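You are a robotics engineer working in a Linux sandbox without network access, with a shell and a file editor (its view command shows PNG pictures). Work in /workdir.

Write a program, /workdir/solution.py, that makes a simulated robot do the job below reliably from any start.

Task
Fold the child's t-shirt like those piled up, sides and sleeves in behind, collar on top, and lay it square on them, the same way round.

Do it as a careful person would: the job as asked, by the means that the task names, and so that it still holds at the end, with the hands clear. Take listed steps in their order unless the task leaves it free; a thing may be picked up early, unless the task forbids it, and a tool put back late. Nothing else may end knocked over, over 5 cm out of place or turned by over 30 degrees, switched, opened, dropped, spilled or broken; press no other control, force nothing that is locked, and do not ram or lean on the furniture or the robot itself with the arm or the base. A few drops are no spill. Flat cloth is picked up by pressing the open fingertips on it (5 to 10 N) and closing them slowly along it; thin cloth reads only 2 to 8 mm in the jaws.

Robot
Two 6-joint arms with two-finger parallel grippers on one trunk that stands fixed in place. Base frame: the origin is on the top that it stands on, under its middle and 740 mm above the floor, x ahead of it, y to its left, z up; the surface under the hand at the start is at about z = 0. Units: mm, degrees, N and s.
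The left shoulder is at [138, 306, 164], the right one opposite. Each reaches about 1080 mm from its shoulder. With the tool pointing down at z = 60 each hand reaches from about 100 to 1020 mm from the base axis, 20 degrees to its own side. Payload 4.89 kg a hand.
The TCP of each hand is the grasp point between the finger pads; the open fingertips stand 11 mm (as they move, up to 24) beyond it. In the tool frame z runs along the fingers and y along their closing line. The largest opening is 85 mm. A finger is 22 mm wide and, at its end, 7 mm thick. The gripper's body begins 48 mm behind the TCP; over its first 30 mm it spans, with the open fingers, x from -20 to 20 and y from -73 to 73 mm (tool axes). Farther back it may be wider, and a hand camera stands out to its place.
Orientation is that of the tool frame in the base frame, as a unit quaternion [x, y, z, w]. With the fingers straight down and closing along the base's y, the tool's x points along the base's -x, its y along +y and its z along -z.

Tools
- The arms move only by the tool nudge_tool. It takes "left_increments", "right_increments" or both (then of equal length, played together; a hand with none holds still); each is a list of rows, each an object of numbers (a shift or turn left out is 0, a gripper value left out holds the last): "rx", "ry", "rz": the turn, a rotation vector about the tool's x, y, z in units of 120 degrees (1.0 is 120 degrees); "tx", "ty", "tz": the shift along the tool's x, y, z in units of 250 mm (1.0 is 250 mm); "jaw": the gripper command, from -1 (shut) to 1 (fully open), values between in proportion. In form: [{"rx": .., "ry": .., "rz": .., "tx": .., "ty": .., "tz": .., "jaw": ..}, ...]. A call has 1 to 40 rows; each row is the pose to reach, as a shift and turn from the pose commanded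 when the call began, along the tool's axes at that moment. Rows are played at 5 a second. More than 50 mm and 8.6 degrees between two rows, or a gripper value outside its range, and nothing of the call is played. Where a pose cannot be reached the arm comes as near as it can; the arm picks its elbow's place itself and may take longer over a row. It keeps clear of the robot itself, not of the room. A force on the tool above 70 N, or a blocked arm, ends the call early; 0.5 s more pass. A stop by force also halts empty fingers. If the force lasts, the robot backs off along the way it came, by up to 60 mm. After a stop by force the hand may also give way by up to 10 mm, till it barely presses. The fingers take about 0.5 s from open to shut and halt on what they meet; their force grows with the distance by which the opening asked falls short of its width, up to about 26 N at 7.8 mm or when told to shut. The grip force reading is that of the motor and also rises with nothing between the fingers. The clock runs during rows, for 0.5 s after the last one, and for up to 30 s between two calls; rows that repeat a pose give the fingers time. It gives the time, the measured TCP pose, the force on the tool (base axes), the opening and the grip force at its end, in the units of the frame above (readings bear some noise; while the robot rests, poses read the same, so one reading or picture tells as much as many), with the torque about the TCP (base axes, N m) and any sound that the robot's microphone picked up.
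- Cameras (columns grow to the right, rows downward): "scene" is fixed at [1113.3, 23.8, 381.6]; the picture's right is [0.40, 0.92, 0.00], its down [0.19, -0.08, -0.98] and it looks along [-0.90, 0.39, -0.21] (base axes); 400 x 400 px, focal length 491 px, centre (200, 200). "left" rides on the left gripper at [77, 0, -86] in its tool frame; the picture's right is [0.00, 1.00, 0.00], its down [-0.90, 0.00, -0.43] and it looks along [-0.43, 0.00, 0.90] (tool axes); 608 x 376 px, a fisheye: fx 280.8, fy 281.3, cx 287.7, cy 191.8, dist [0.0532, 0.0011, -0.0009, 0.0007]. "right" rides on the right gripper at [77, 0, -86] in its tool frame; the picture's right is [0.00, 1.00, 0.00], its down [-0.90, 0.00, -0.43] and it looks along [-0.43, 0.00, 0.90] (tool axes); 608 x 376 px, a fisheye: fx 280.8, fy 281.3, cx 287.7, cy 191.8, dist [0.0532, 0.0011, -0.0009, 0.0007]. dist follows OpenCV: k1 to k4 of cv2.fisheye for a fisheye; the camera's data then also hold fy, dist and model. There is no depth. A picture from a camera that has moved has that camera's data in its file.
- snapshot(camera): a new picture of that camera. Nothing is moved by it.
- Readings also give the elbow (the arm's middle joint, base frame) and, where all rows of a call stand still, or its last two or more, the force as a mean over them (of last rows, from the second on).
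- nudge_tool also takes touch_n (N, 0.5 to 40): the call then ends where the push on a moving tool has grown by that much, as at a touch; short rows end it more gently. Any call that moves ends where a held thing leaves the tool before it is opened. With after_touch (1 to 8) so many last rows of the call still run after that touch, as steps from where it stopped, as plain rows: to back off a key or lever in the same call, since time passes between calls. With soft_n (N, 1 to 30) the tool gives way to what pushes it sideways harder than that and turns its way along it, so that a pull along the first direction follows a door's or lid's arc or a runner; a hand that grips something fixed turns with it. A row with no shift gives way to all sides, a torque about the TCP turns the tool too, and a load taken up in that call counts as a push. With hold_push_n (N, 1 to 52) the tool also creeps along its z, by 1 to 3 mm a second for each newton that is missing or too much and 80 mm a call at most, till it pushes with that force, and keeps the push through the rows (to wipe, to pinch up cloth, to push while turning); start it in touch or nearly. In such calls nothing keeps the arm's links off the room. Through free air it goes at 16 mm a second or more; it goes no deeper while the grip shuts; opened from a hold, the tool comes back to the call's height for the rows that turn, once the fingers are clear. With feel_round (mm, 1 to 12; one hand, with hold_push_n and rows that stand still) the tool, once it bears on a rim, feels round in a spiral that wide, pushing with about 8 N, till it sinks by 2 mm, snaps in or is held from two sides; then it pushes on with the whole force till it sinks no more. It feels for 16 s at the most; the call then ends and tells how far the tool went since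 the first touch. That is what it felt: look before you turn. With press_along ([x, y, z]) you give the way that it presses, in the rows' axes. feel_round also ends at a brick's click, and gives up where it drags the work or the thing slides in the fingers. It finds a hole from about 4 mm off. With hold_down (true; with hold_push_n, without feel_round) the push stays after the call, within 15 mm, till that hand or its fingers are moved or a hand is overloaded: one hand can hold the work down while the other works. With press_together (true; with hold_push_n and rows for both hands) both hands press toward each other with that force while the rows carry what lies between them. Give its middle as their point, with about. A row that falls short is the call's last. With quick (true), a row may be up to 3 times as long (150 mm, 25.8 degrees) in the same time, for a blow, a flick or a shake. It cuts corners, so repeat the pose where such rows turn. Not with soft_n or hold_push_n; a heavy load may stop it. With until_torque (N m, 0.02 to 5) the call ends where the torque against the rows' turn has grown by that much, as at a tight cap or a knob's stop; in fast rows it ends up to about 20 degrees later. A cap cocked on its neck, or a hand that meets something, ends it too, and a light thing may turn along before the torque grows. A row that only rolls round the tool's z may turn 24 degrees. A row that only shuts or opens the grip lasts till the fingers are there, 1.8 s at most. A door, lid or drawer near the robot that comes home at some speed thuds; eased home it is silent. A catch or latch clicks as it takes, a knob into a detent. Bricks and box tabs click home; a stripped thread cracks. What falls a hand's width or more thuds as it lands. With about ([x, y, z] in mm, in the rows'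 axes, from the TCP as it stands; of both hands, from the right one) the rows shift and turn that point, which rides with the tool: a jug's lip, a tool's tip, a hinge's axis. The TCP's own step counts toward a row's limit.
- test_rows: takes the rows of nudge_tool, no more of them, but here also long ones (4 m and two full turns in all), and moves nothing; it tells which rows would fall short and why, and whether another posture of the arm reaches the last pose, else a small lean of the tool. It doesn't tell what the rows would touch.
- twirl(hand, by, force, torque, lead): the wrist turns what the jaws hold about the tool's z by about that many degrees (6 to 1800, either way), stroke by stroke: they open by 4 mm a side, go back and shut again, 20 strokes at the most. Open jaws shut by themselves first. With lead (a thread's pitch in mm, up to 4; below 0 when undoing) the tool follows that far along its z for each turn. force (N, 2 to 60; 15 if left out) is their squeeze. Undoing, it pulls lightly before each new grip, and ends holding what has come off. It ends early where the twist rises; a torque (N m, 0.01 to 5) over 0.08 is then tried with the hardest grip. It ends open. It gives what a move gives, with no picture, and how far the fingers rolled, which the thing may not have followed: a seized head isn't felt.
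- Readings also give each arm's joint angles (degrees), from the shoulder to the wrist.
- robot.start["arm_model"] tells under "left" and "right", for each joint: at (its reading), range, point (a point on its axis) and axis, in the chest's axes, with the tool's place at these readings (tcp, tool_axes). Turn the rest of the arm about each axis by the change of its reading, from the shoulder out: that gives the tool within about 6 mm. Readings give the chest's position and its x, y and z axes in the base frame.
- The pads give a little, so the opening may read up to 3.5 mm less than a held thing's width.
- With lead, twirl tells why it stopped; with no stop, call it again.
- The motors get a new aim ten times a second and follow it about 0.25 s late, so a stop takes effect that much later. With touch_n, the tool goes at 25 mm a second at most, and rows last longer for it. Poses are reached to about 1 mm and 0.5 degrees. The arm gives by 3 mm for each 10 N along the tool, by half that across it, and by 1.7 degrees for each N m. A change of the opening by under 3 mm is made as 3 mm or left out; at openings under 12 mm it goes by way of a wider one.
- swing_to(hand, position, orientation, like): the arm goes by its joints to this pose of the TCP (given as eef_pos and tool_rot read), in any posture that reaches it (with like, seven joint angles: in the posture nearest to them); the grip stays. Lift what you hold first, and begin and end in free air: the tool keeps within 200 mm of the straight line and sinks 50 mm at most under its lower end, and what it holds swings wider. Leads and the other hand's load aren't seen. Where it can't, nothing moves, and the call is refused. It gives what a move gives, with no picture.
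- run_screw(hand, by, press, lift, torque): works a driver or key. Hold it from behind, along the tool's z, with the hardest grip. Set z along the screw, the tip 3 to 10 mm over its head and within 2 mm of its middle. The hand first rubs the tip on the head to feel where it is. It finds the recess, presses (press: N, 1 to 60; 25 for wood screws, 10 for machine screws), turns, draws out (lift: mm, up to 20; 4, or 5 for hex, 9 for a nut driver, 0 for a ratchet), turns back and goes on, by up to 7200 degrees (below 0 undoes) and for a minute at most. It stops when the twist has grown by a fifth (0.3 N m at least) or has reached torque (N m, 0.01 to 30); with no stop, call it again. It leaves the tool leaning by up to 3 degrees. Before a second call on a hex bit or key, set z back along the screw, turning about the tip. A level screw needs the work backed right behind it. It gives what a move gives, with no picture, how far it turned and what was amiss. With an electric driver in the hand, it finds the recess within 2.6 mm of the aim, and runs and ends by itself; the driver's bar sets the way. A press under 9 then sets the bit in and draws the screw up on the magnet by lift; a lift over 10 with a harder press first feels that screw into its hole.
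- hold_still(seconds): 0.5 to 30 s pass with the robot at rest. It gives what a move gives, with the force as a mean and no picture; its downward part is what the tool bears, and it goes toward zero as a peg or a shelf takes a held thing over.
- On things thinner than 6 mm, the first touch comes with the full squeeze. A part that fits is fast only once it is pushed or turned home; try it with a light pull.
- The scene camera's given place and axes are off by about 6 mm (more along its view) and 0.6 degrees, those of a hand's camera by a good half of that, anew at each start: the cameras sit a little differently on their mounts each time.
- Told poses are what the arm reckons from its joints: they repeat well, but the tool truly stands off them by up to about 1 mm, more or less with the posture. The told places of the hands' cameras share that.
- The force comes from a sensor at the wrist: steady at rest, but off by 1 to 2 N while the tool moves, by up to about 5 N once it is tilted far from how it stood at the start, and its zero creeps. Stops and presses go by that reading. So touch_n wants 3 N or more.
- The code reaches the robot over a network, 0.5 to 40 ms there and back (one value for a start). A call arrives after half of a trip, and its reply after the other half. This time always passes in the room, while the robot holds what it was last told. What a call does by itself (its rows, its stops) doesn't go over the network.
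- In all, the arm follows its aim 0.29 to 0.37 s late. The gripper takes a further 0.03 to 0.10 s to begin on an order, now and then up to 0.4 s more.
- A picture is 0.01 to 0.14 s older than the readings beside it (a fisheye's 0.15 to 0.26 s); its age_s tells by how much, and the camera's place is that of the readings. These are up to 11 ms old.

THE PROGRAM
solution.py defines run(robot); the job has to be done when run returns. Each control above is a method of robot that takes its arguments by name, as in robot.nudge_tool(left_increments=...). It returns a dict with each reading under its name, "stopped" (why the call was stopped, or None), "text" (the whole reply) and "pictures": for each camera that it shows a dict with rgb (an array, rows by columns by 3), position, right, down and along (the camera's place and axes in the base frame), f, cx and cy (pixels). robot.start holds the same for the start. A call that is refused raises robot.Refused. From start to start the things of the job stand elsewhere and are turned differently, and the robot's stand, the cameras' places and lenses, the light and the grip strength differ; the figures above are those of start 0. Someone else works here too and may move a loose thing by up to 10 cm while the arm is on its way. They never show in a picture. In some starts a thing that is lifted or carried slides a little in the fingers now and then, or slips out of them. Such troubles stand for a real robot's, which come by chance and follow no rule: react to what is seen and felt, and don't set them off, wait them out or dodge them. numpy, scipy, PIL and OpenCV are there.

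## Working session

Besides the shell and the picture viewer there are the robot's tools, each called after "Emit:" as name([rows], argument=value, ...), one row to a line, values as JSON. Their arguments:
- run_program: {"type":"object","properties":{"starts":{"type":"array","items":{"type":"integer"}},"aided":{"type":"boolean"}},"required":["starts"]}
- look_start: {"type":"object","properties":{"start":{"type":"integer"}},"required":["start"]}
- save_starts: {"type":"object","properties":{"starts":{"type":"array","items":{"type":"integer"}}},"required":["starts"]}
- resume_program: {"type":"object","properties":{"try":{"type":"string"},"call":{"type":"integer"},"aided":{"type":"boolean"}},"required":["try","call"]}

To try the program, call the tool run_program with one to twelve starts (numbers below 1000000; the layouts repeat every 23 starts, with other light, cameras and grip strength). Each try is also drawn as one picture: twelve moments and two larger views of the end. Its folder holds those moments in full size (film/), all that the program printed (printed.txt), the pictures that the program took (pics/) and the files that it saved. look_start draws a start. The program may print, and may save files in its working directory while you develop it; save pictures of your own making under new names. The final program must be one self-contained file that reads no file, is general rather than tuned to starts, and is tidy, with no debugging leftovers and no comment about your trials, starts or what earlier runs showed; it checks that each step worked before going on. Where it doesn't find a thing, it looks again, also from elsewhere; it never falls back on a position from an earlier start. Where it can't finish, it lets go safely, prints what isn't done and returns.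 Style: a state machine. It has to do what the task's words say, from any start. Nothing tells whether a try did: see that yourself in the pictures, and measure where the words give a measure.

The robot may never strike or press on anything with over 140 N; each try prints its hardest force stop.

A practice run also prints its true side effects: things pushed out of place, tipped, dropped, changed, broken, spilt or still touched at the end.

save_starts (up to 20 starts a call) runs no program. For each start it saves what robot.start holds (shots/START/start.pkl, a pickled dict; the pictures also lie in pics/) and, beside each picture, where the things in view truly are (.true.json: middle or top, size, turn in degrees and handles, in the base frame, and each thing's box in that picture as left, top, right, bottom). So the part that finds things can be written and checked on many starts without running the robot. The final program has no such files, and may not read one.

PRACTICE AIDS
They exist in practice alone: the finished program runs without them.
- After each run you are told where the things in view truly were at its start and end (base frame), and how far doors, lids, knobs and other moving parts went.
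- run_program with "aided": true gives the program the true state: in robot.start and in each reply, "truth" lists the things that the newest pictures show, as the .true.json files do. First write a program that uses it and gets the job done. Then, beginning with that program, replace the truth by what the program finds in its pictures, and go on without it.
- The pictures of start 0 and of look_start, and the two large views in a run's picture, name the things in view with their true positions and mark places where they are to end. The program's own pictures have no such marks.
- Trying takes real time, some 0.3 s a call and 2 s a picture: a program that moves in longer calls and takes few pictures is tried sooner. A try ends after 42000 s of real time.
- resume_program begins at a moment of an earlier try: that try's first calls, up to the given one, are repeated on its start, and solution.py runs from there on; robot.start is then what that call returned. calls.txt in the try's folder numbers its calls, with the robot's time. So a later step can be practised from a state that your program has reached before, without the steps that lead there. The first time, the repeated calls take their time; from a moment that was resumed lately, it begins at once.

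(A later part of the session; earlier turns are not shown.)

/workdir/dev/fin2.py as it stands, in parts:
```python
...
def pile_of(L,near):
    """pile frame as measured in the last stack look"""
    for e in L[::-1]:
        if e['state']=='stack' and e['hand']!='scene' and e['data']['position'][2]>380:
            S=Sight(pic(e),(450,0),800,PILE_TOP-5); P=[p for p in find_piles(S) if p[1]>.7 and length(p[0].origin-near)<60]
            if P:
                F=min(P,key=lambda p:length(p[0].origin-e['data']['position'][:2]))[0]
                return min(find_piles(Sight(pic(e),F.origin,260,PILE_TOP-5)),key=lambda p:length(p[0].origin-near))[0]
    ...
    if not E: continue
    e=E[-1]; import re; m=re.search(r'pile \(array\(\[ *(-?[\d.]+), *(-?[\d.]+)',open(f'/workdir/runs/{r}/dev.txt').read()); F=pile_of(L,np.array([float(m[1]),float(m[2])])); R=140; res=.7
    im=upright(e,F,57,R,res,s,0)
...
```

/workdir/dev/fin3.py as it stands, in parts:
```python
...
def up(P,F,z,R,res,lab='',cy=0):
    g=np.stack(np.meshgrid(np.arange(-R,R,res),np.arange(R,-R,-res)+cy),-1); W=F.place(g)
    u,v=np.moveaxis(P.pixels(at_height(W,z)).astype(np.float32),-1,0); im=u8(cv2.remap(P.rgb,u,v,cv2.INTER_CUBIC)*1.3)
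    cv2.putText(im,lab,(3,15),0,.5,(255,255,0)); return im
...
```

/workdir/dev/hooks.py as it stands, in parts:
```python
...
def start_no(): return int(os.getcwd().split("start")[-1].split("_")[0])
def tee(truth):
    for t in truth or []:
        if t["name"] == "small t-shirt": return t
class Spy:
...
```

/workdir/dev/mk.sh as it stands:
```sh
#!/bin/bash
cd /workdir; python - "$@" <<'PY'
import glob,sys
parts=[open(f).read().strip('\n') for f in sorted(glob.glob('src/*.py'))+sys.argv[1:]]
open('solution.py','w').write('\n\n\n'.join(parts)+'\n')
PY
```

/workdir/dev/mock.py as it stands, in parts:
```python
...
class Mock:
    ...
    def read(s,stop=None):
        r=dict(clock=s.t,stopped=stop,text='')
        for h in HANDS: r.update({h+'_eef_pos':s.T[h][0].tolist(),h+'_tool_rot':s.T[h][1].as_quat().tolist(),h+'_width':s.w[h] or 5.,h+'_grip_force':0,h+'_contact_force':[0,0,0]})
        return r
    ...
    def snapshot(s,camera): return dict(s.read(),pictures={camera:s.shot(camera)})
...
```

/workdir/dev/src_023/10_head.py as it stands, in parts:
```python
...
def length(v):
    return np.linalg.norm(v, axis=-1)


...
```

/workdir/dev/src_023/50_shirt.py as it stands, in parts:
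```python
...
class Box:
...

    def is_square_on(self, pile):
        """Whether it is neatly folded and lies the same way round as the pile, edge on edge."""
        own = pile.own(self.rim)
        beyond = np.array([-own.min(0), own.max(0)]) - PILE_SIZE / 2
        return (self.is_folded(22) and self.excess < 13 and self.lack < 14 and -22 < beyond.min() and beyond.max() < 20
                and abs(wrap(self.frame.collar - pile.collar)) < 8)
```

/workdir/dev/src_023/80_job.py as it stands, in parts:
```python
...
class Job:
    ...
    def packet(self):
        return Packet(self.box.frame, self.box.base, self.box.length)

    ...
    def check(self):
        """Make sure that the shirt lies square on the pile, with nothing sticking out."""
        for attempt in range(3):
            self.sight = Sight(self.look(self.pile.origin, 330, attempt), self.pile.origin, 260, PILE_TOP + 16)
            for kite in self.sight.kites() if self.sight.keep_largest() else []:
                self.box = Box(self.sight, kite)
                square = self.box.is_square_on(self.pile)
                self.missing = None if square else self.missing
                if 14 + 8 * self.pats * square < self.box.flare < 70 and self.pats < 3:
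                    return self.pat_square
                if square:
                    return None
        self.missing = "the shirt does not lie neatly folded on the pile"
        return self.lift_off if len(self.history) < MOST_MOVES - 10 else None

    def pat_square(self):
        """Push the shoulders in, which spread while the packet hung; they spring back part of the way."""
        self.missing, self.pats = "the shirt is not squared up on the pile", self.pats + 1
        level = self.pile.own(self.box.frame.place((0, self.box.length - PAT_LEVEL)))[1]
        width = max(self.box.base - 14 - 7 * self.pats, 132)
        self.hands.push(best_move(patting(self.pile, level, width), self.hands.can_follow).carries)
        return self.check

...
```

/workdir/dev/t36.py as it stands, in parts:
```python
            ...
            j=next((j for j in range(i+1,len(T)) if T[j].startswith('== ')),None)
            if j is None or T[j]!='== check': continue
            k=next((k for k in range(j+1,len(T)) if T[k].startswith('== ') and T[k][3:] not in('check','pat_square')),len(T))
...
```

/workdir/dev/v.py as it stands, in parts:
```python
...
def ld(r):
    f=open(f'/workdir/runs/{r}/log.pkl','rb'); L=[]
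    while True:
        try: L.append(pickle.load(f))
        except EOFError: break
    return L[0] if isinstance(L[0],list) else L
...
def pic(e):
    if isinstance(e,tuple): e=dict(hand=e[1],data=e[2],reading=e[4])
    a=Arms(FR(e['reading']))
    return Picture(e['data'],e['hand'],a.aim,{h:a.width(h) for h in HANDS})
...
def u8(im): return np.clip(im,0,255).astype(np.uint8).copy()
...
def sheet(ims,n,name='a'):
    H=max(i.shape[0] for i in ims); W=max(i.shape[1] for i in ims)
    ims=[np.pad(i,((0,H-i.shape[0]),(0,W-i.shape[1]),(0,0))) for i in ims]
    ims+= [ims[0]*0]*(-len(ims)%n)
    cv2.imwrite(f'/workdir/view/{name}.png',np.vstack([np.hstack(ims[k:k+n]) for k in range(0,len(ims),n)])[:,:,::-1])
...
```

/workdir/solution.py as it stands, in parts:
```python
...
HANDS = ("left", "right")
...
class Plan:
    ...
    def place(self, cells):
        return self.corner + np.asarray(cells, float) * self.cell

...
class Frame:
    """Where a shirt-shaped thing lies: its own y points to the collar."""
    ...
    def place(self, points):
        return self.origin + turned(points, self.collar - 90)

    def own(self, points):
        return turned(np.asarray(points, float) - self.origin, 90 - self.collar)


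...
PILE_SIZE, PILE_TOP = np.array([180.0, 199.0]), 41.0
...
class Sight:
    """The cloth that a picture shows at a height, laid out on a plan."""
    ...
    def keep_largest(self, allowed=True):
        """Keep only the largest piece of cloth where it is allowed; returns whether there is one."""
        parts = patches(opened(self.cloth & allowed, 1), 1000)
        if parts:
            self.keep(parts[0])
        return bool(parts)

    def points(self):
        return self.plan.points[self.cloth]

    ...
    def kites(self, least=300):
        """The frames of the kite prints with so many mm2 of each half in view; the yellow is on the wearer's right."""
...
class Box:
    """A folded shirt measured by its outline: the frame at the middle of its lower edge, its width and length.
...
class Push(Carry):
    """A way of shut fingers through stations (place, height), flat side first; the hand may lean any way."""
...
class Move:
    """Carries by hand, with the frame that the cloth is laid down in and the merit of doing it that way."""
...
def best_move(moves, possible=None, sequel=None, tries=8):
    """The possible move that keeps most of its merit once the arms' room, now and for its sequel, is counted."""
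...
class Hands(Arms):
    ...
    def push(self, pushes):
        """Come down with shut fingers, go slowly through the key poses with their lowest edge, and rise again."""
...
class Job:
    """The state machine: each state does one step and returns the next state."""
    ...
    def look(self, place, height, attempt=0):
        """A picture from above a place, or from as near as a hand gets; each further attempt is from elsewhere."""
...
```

View /workdir/view/a.png

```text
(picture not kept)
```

```bash
cd /workdir && md5sum solution.py && tail -32 runs/023_start409/calls.txt | tr '\n' ';'; echo; tail -22 runs/023_start397/calls.txt | tr '\n' ';'; echo; sed -n 70,90p dev/b4.py | cut -c1-200
```

```text
76e37b6750e6a1dc4b81b2ae2d927b81  solution.py
100 204.6 s nudge_tool;101 204.6 s snapshot;102 205.4 s test_rows;103 206.1 s test_rows;104 206.2 s test_rows;105 214.1 s nudge_tool;106 218.2 s nudge_tool;107 218.3 s test_rows;108 227.0 s nudge_tool;109 230.4 s nudge_tool;110 230.4 s snapshot;111 231.0 s test_rows;112 231.7 s test_rows;113 231.8 s test_rows;114 239.7 s nudge_tool;115 243.8 s nudge_tool;116 243.9 s test_rows;117 252.6 s nudge_tool;118 255.3 s nudge_tool;119 255.3 s snapshot;120 256.2 s test_rows;121 257.5 s test_rows;122 257.5 s test_rows;123 265.5 s nudge_tool;124 269.6 s nudge_tool;125 269.6 s test_rows;126 278.4 s nudge_tool;127 281.1 s nudge_tool;128 281.1 s snapshot;129 282.9 s nudge_tool;130 282.9 s test_rows;131 284.4 s nudge_tool;
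99 237.8 s nudge_tool;100 240.1 s nudge_tool;101 240.2 s test_rows;102 247.5 s nudge_tool;103 247.6 s snapshot;104 248.3 s test_rows;105 248.4 s test_rows;106 254.8 s nudge_tool;107 259.4 s nudge_tool;108 259.4 s test_rows;109 265.8 s nudge_tool;110 265.8 s snapshot;111 266.3 s test_rows;112 266.3 s test_rows;113 271.9 s nudge_tool;114 276.0 s nudge_tool;115 276.1 s test_rows;116 281.8 s nudge_tool;117 281.8 s snapshot;118 283.5 s nudge_tool;119 283.5 s test_rows;120 284.9 s nudge_tool;
            H.robot.snapshot(camera="scene")
            H.move({h: [(k[0] + k[1]) / 2, raised(k[0], z + 60)] for h, k in K.items()}, shift=25)
        STATE[0] = "after " + step; measure()
    J.missing = None

def run(robot):
    n = start_no()
    script = {207: "H1 P140 T2 P150", 208: "H1 P125 T3 P150", 209: "H1 T1 P140 P125", 210: "H1 T1 P150 P135", 211: "U S T2 P150", 214: "U S T2 P140",
              215: "U S T3 P150", 217: "U S T3 P140", 221: "U S t2 T2", 223: "U S T1 P140", 230: "D T2 P150", 231: "U S t3 T3"}[n]
    TUNE.update(ih=40, ip=28)
    def setup(J):
        J.fold0 = lambda: Job.fold_in_half(J)
        def fold_in_half():
            dlog("== experiment")
            try: experiment(J, script)
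            except Setback as e: dlog("SETBACK", e); print("exp:", STATE[0], e)
        J.fold_in_half = fold_in_half
    dev_run(robot, 215, (), setup)
```

```bash
cd /workdir && cat > dev/x4.py <<'E'

PILES = {409: ((295, -484), 48), 397: ((393, -633), 45)}
def run(robot):
    n = start_no(); robot = Spy(robot); J = JOB[0] = Job(robot); H = J.hands
    J.pile = Frame(*PILES[n]); J.stacked = True
    def measure(label):
        STATE[0] = label
        S = J.sight = Sight(J.look(J.pile.origin, 330), J.pile.origin, 260, PILE_TOP + 16); S.keep_largest()
        B = J.box = Box(S, S.kites()[0]); t = tee(robot.truth)
        print(label, "size", np.ptp(J.pile.own(S.points()), axis=0).round() + 2, "base %.0f flare %.0f" % (B.base, B.flare), t and (t["centre"], t["top_z"], t["lies_open"]))
        robot.snapshot(camera="scene")
    def one(way):
        moves = [Move(0, {h: Push([(J.pile.place(p[:2]), p[2]) for p in way])}, J.pile) for h in HANDS]
        H.push(best_move(moves, H.can_follow).carries)
    measure("start")
    for x in (-50, 50):
        one([(x, 60, 54), (x, 59, 52), (x, 60, 52), (x, 59, 52)])
    measure("pressed")
    for x in (-50, 50):
        one([(x, -60, 60), (x, 0, 58), (x, 75, 58)])
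    measure("stroked along")
    for s in (-1, 1):
        one([(s * 20, 45, 58), (s * 60, 45, 58), (s * 85, 45, 64)])
    measure("stroked out")
E
dev/mk.sh dev/hooks.py dev/x4.py && python -c "import ast;ast.parse(open('solution.py').read())"
```

```text
(no output)
```

Emit:
resume_program(try="023_start409", call=127, aided=true)

```text
start 409: the program ran to its end; ended at 334 s after 41 calls; force stops 0; side effects: none; picture: runs/024_start409/film.png
truly, at the start (base frame, mm): small t-shirt middle [535.0, -257.0, 32.0], its own corners (two of the hem, then the upper outer ends) [[457.0, -321.0, 6.0], [544.0, -299.0, 2.0], [629.0, -296.0, 3.0], [467.0, -183.0, 1.0]], the middle of its top edge [613.0, -185.0, 9.0], 23% lying open; folded t-shirt middle [294.0, -487.0, 30.0], turned -42.0 degrees; folded t-shirt middle [290.0, -487.0, 10.0], turned -43.0 degrees
truly, at the end (base frame, mm): small t-shirt middle [329.0, -412.0, 42.0], its own corners (two of the hem, then the upper outer ends) [[335.0, -345.0, 9.0], [398.0, -421.0, 4.0], [377.0, -401.0, 10.0], [357.0, -391.0, 40.0]], the middle of its top edge [374.0, -396.0, 2.0], 25% lying open; folded t-shirt middle [294.0, -487.0, 30.0], turned -42.0 degrees; folded t-shirt middle [290.0, -487.0, 10.0], turned -43.0 degrees
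start size [187. 204.] base 160 flare 25 ([294.0, -488.0, 53.0], 83.0, 0.29)
pressed size [195. 204.] base 160 flare 36 ([295.0, -488.0, 53.0], 75.0, 0.3)
stroked along size [187. 232.] base 157 flare 30 ([338.0, -421.0, 44.0], 90.0, 0.25)
stroked out size [195. 235.] base 157 flare 39 ([329.0, -412.0, 42.0], 80.0, 0.25)
```

```bash
cd /workdir/dev && cp solution_023.py ../solution.py && cat > t41.py <<'E'
from fin3 import *
r=sys.argv[1]; L=ld(r); F=Frame(eval(sys.argv[2]),float(sys.argv[3])); top_=[];side=[]
for e in L:
    if e['hand']=='scene':
        d=e['data']; p=np.r_[F.origin,50]-np.array(d['position']); c=np.array([d['cx']+d['f']*(p@d['right'])/(p@d['along']),d['cy']+d['f']*(p@d['down'])/(p@d['along'])])
        side.append(cv2.resize(cv2.getRectSubPix(u8(d['rgb']),(160,110),tuple(c)),(400,275),interpolation=cv2.INTER_CUBIC))
    else: top_.append(up(pic(e),F,57,140,.7,e['state']))
sheet([np.vstack([a,b]) for a,b in zip(top_,side)],4)
E
rm -f ../view/a.png; python t41.py 024_start409 "(295,-484)" 48; grep -v "^[0-9]* snap" ../runs/024_start409/dev.txt | cut -c1-190
```

```text
2 t=282.0 real=2660 rows=1 |l [400, 520, 404] w0.0 g17 F[-0.9, 0.1, 0.3] |r [284, -484, 354] w85.1 g0 F[-0.7, -0.3, 0.9] 
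7 t=285.1 real=2674 rows=11 |l [400, 520, 404] w0.0 g17 F[-1.0, 0.3, 0.4] |r [298, -406, 155] w0.0 g16 F[0.2, -0.3, 0.7] 
8 t=287.8 real=2716 rows=10 |l [400, 520, 404] w0.0 g17 F[-1.2, 0.3, 0.4] |r [297, -407, 136] w0.0 g16 F[-1.2, 0.0, 0.3] 
11 t=289.4 real=2723 rows=4 |l [400, 520, 404] w0.0 g17 F[-1.2, 0.5, 0.4] |r [373, -472, 155] w0.0 g16 F[-1.4, -0.2, 0.7] 
12 t=292.1 real=2768 rows=10 |l [400, 520, 404] w0.0 g18 F[-0.8, 0.1, 0.5] |r [372, -473, 136] w0.0 g16 F[-0.9, 0.5, 0.5] 
14 t=294.6 real=2777 rows=8 |l [400, 520, 404] w0.0 g17 F[-0.9, 0.0, 0.6] |r [284, -484, 354] w85.1 g0 F[-1.1, 0.1, 0.1] 
20 t=300.2 real=2799 rows=11 |l [400, 520, 404] w0.0 g17 F[-0.8, 0.4, 0.4] |r [225, -499, 153] w0.0 g15 F[-1.5, -0.2, 0.5] 
21 t=304.9 real=2884 rows=20 |l [400, 520, 404] w0.0 g17 F[-1.0, 0.1, 0.6] |r [314, -399, 144] w0.0 g15 F[-0.8, 0.0, 0.1] 
24 t=306.7 real=2902 rows=5 |l [400, 520, 404] w0.0 g17 F[-1.0, -0.1, 0.2] |r [292, -562, 154] w0.0 g14 F[-0.6, -0.2, -0.8] 
25 t=311.4 real=2985 rows=20 |l [400, 520, 404] w0.0 g17 F[-1.3, 0.1, 0.5] |r [383, -461, 142] w0.0 g15 F[-1.1, -0.8, -0.6] 
27 t=313.8 real=3003 rows=8 |l [400, 520, 404] w0.0 g17 F[-1.2, 0.0, 0.4] |r [284, -484, 354] w84.8 g0 F[-0.6, 0.0, -0.2] 
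32 t=318.9 real=3020 rows=20 |l [400, 520, 404] w0.0 g17 F[-1.0, 0.1, 0.7] |r [312, -435, 154] w0.0 g18 F[-0.9, -1.8, 0.6] 
33 t=322.4 real=3080 rows=14 |l [400, 520, 404] w0.0 g17 F[-1.1, 0.0, 0.2] |r [263, -392, 148] w0.0 g17 F[-0.9, -0.1, -0.1] 
36 t=328.2 real=3111 rows=25 |l [400, 520, 404] w0.0 g17 F[-1.1, -0.1, 0.5] |r [340, -464, 154] w0.0 g17 F[-1.3, 0.8, 0.7] 
37 t=331.7 real=3159 rows=14 |l [400, 520, 404] w0.0 g17 F[-1.3, 0.0, 0.4] |r [389, -507, 148] w0.0 g17 F[-0.5, -0.2, -0.1] 
39 t=333.9 real=3167 rows=7 |l [400, 520, 404] w0.0 g17 F[-1.2, -0.1, 0.7] |r [284, -484, 353] w85.1 g0 F[-0.8, -1.1, -0.2] 
```

View /workdir/view/a.png

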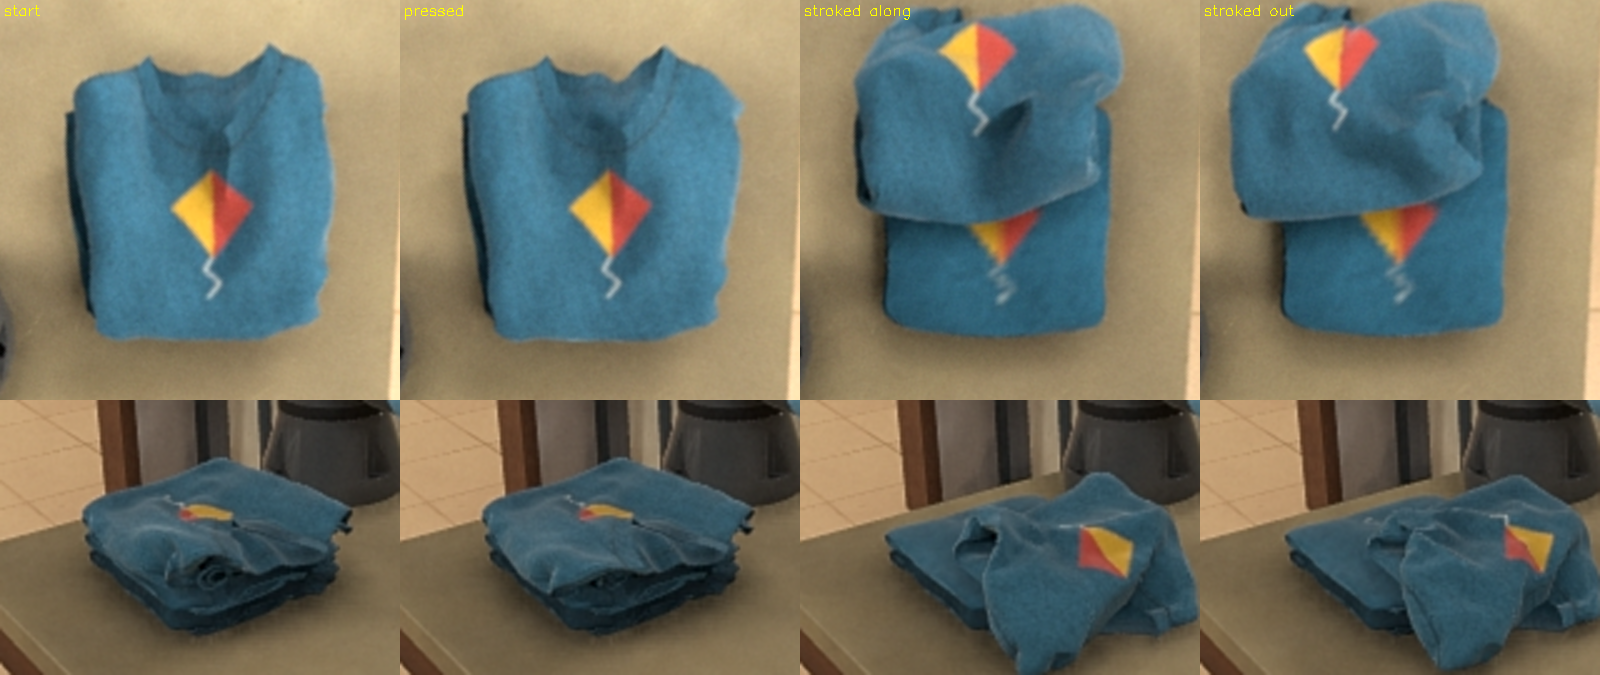

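```bash
cd /workdir/dev && cat > t42.py <<'E'
from fin2b import *
import os,re
for r in sorted(os.listdir('/workdir/runs')):
    if r[:3] not in('019','020','021','022') or not os.path.exists(f'/workdir/runs/{r}/log.pkl'): continue
    L=ld(r); txt=open(f'/workdir/runs/{r}/dev.txt').read()
    ks=[k for k,e in enumerate(L) if e['state']=='check' and e['hand']!='scene']
    if not ks: continue
    e=L[ks[0]]; m=re.search(r'pile \(array\(\[ *(-?[\d.]+), *(-?[\d.]+)',txt); F=pile_of(L[:ks[0]],np.array([float(m[1]),float(m[2])]))
    S=Sight(pic(e),F.origin,260,57); S.keep_largest(); Q=F.own(S.points())
    part=txt[:txt.index('== check')]; mv=part[part.rindex('\nmove'):].split('\n')[1]; d=eval(mv[mv.index('{'):]); 
    box=[l for l in part.split('\n') if l.startswith('Box')][-1]; b=eval(box[4:])
    hv=part[part.rindex('== fold_in_half'):]; hm=hv[hv.index('\nmove'):].split('\n')[1]; hd=eval(hm[hm.index('{'):]); sb=[l for l in hv.split('\n') if l.startswith('Box')]
    n=int(r.split('start')[1])%23; cls='C' if n in(11,13) else 'A' if n in(0,1,2,3,4,7,8,10,14,16) else 'B'
    print(r,cls,'len',b['length'],'first',eval(sb[1][4:])['length'],'stroke',d['left'][3] if len(d['left'])>3 else '?','bottom %.0f top %.0f'%(-Q[:,1].min()-99.5,Q[:,1].max()-99.5),'bottom-nominal %.0f'%(Q[:,1].min()+b['length']/2),'x %.0f'%((Q[:,0].min()+Q[:,0].max())/2),'endlean',[round(float(length(v[2][4:]))) for v in d.values()],'pinchlean',[round(float(length(v[1][1:]))) for v in d.values()],'half: pinch',[round(float(length(v[1][1:]))) for v in hd.values()],'end',[round(float(length(v[2][4:]))) for v in hd.values()],'span %.0f'%length(np.subtract(*[v[0] for v in hd.values()])))
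E
sed -n '1,10p' fin2.py > fin2b.py; OMP_NUM_THREADS=1 python t42.py | sort -k2,2 -s; grep -n "size / 2 +" src_019/*.py src_021/*.py src_022/*.py | cut -c1-170
```

```text
019_start234 A len 209.0 first 209.0 stroke 40.0 bottom 1 top 3 bottom-nominal 4 x 4 endlean [6, 18] pinchlean [11, 13] half: pinch [7, 6] end [7, 6] span 88
019_start237 A len 212.0 first 212.0 stroke 25.0 bottom 3 top 6 bottom-nominal 4 x 1 endlean [7, 9] pinchlean [8, 9] half: pinch [4, 3] end [4, 1] span 100
020_start254 A len 217.0 first 217.0 stroke 40.0 bottom 12 top -5 bottom-nominal -3 x 6 endlean [1, 10] pinchlean [8, 14] half: pinch [9, 9] end [11, 10] span 79
021_start276 A len 201.0 first 201.0 stroke 40.0 bottom -3 top 2 bottom-nominal 4 x 1 endlean [9, 14] pinchlean [11, 13] half: pinch [8, 7] end [8, 7] span 83
021_start278 A len 203.0 first 203.0 stroke 40.0 bottom -6 top 3 bottom-nominal 8 x 9 endlean [1, 13] pinchlean [1, 1] half: pinch [7, 6] end [7, 6] span 88
021_start280 A len 203.0 first 203.0 stroke 40.0 bottom -4 top 3 bottom-nominal 6 x 14 endlean [8, 19] pinchlean [11, 15] half: pinch [9, 8] end [8, 7] span 82
021_start283 A len 209.0 first 209.0 stroke 40.0 bottom 16 top -9 bottom-nominal -11 x -4 endlean [7, 11] pinchlean [9, 10] half: pinch [4, 4] end [4, 2] span 98
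022_start347 A len 202.0 first 202.0 stroke 25.0 bottom -10 top 8 bottom-nominal 11 x 4 endlean [1, 13] pinchlean [3, 3] half: pinch [8, 7] end [7, 7] span 85
022_start355 A len 217.0 first 217.0 stroke 25.0 bottom -2 top 9 bottom-nominal 11 x 3 endlean [2, 10] pinchlean [4, 5] half: pinch [9, 9] end [10, 7] span 79
019_start235 B len 212.0 first 212.0 stroke 25.0 bottom 14 top -8 bottom-nominal -7 x 3 endlean [44, 31] pinchlean [6, 6] half: pinch [4, 4] end [4, 4] span 96
019_start236 B len 202.0 first 202.0 stroke 8 bottom -0 top -9 bottom-nominal 2 x 5 endlean [57, 28] pinchlean [18, 5] half: pinch [3, 2] end [2, 2] span 101
019_start239 B len 206.0 first 206.0 stroke 25.0 bottom 6 top -2 bottom-nominal -3 x -0 endlean [55, 45] pinchlean [11, 11] half: pinch [4, 4] end [4, 4] span 96
019_start247 B len 219.0 first 219.0 stroke 8 bottom 8 top -0 bottom-nominal 2 x -11 endlean [53, 49] pinchlean [6, 6] half: pinch [6, 6] end [5, 5] span 90
021_start281 B len 198.0 first 198.0 stroke 40.0 bottom 9 top -0 bottom-nominal -10 x -4 endlean [44, 32] pinchlean [15, 12] half: pinch [8, 7] end [6, 6] span 85
021_start288 B len 205.0 first 205.0 stroke 40.0 bottom 19 top -17 bottom-nominal -16 x -3 endlean [45, 8] pinchlean [19, 24] half: pinch [6, 5] end [6, 6] span 89
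021_start291 B len 204.0 first 204.0 stroke 8 bottom 5 top -2 bottom-nominal -3 x -1 endlean [48, 4] pinchlean [14, 13] half: pinch [7, 6] end [6, 6] span 89
021_start295 B len 206.0 first 212.0 stroke 40.0 bottom 14 top -12 bottom-nominal -10 x -10 endlean [47, 36] pinchlean [12, 8] half: pinch [4, 4] end [2, 2] span 100
022_start350 B len 207.0 first 207.0 stroke 25.0 bottom -4 top 6 bottom-nominal 8 x -6 endlean [42, 26] pinchlean [24, 4] half: pinch [6, 5] end [5, 4] span 91
022_start351 B len 214.0 first 214.0 stroke 8 bottom 3 top 8 bottom-nominal 4 x 0 endlean [56, 46] pinchlean [17, 17] half: pinch [7, 7] end [7, 7] span 85
022_start354 B len 206.0 first 206.0 stroke 25.0 bottom 8 top -1 bottom-nominal -5 x 11 endlean [55, 45] pinchlean [18, 10] half: pinch [6, 4] end [5, 6] span 94
022_start357 B len 191.0 first 198.0 stroke 25.0 bottom -3 top -3 bottom-nominal -1 x -3 endlean [39, 42] pinchlean [21, 6] half: pinch [6, 9] end [8, 10] span 82
022_start360 B len 211.0 first 211.0 stroke 25.0 bottom 6 top 10 bottom-nominal 0 x -6 endlean [54, 7] pinchlean [8, 13] half: pinch [6, 5] end [5, 5] span 92
022_start362 B len 204.0 first 204.0 stroke 8 bottom -6 top 7 bottom-nominal 9 x -3 endlean [48, 50] pinchlean [11, 8] half: pinch [9, 8] end [8, 8] span 81
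022_start366 B len 204.0 first 204.0 stroke 25.0 bottom 1 top 4 bottom-nominal 2 x -10 endlean [40, 16] pinchlean [13, 8] half: pinch [6, 6] end [5, 5] span 91
019_start220 C len 209.0 first 209.0 stroke 40.0 bottom 4 top -2 bottom-nominal 1 x 2 endlean [27, 2] pinchlean [1, 7] half: pinch [13, 6] end [8, 3] span 99
020_start266 C len 200.0 first 200.0 stroke 40.0 bottom 3 top -3 bottom-nominal -3 x 3 endlean [35, 9] pinchlean [23, 4] half: pinch [22, 9] end [13, 2] span 88
021_start312 C len 208.0 first 208.0 stroke 40.0 bottom 2 top 7 bottom-nominal 3 x -3 endlean [24, 2] pinchlean [25, 6] half: pinch [15, 6] end [10, 2] span 93
021_start333 C len 209.0 first 209.0 stroke 40.0 bottom 16 top -8 bottom-nominal -11 x 6 endlean [19, 6] pinchlean [0, 1] half: pinch [29, 14] end [7, 11] span 84
022_start356 C len 213.0 first 213.0 stroke 25.0 bottom 3 top 2 bottom-nominal 4 x 11 endlean [25, 14] pinchlean [5, 0] half: pinch [23, 6] end [7, 9] span 81
022_start358 C len 204.0 first 204.0 stroke 25.0 bottom -10 top 13 bottom-nominal 13 x 4 endlean [6, 3] pinchlean [4, 9] half: pinch [21, 4] end [9, 10] span 82
022_start379 C len 206.0 first 206.0 stroke 25.0 bottom -1 top 1 bottom-nominal 5 x -3 endlean [18, 6] pinchlean [12, 8] half: pinch [21, 6] end [13, 13] span 84
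src_019/60_plan.py:303:    target = Frame(pile.place((0, -packet.size / 2 + 4)), pile.collar)
src_021/60_plan.py:304:    target = Frame(pile.place((0, -packet.size / 2 + 4)), pile.collar)
src_022/60_plan.py:306:    target = Frame(pile.place((0, -packet.size / 2 + 8)), pile.collar)
```

```bash
cd /workdir && python - <<'E'
def sub(f,a,b):
    s=open(f).read(); assert s.count(a)==1,(f,a,s.count(a)); open(f,'w').write(s.replace(a,b))
sub('src/60_plan.py','-packet.size / 2 + 8','-packet.size / 2 + 5')
sub('src/80_job.py','''                if 14 + 8 * self.pats * square < self.box.flare < 70 and self.pats < 3:
                    return self.pat_square
''','''                if self.box.is_flared(30 if square and self.pats else 14) and self.pats < 3:
                    return self.pat_square
''')
sub('src/80_job.py','''        """Make sure that the shirt lies square on the pile, with nothing sticking out."""''',
'''        """Make sure that the shirt lies square on the pile; pat it no more than needed, as that raises ridges."""''')
sub('src/80_job.py','max(self.box.base - 14 - 7 * self.pats, 132)','max(min(self.box.base, 172) - 14 - 7 * self.pats, 132)')
sub('src/50_shirt.py','''    def is_square_on(self, pile):''','''    def is_flared(self, allowed):
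        """Whether its shoulders are wider than they should be, though not too wide to be patted in."""
        return min(allowed, PILE_SIZE[0] + 16 - self.base) < self.flare < 70

    def is_square_on(self, pile):''')
E
dev/mk.sh && diff dev/solution_023.py solution.py; awk 'length>120' solution.py; cd dev && OMP_NUM_THREADS=1 timeout 500 python mock.py 0 6 2>&1 | tail -12 | cut -c1-200; cd .. && md5sum solution.py && cp solution.py dev/solution_025.py && cp -r src dev/src_025; python -c "print([(s,s%23) for s in (416,419,422,424,425,426,427,428,431,433,434,436)])"
```

```text
766a767,770
>     def is_flared(self, allowed):
>         """Whether its shoulders are wider than they should be, though not too wide to be patted in."""
>         return min(allowed, PILE_SIZE[0] + 16 - self.base) < self.flare < 70
> 
1084c1088
<     target = Frame(pile.place((0, -packet.size / 2 + 8)), pile.collar)
---
>     target = Frame(pile.place((0, -packet.size / 2 + 5)), pile.collar)
1612c1616
<         """Make sure that the shirt lies square on the pile, with nothing sticking out."""
---
>         """Make sure that the shirt lies square on the pile; pat it no more than needed, as that raises ridges."""
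1619c1623
<                 if 14 + 8 * self.pats * square < self.box.flare < 70 and self.pats < 3:
---
>                 if self.box.is_flared(30 if square and self.pats else 14) and self.pats < 3:
1630c1634
<         width = max(self.box.base - 14 - 7 * self.pats, 132)
---
>         width = max(min(self.box.base, 172) - 14 - 7 * self.pats, 132)
done: the shirt lies folded on the pile
0 t=174 survey draw_out (360,-160,90 m46 l0) ends (280,40,-30 m47 l0) corner cuffs (260,80,-30 m44 l0) hem (500,-60,135 m38 l1) tuck (518,-79,134 m0 l0) tuck (519,-79,134 m0 l0) fold_in_half (440,-60,
done: the shirt lies folded on the pile
6 t=184 survey draw_out (320,140,-90 m41 l0) ends (260,-40,15 m40 l4) cuffs (420,-180,120 m29 l14) 10s hem (200,-160,45 m23 l21) 11s tuck (180,-178,45 m-1 l2) tuck (180,-178,44 m0 l0) fold_in_half (30
ff664e4454f79437bce19d851bd31e5a  solution.py
[(416, 2), (419, 5), (422, 8), (424, 10), (425, 11), (426, 12), (427, 13), (428, 14), (431, 17), (433, 19), (434, 20), (436, 22)]
```

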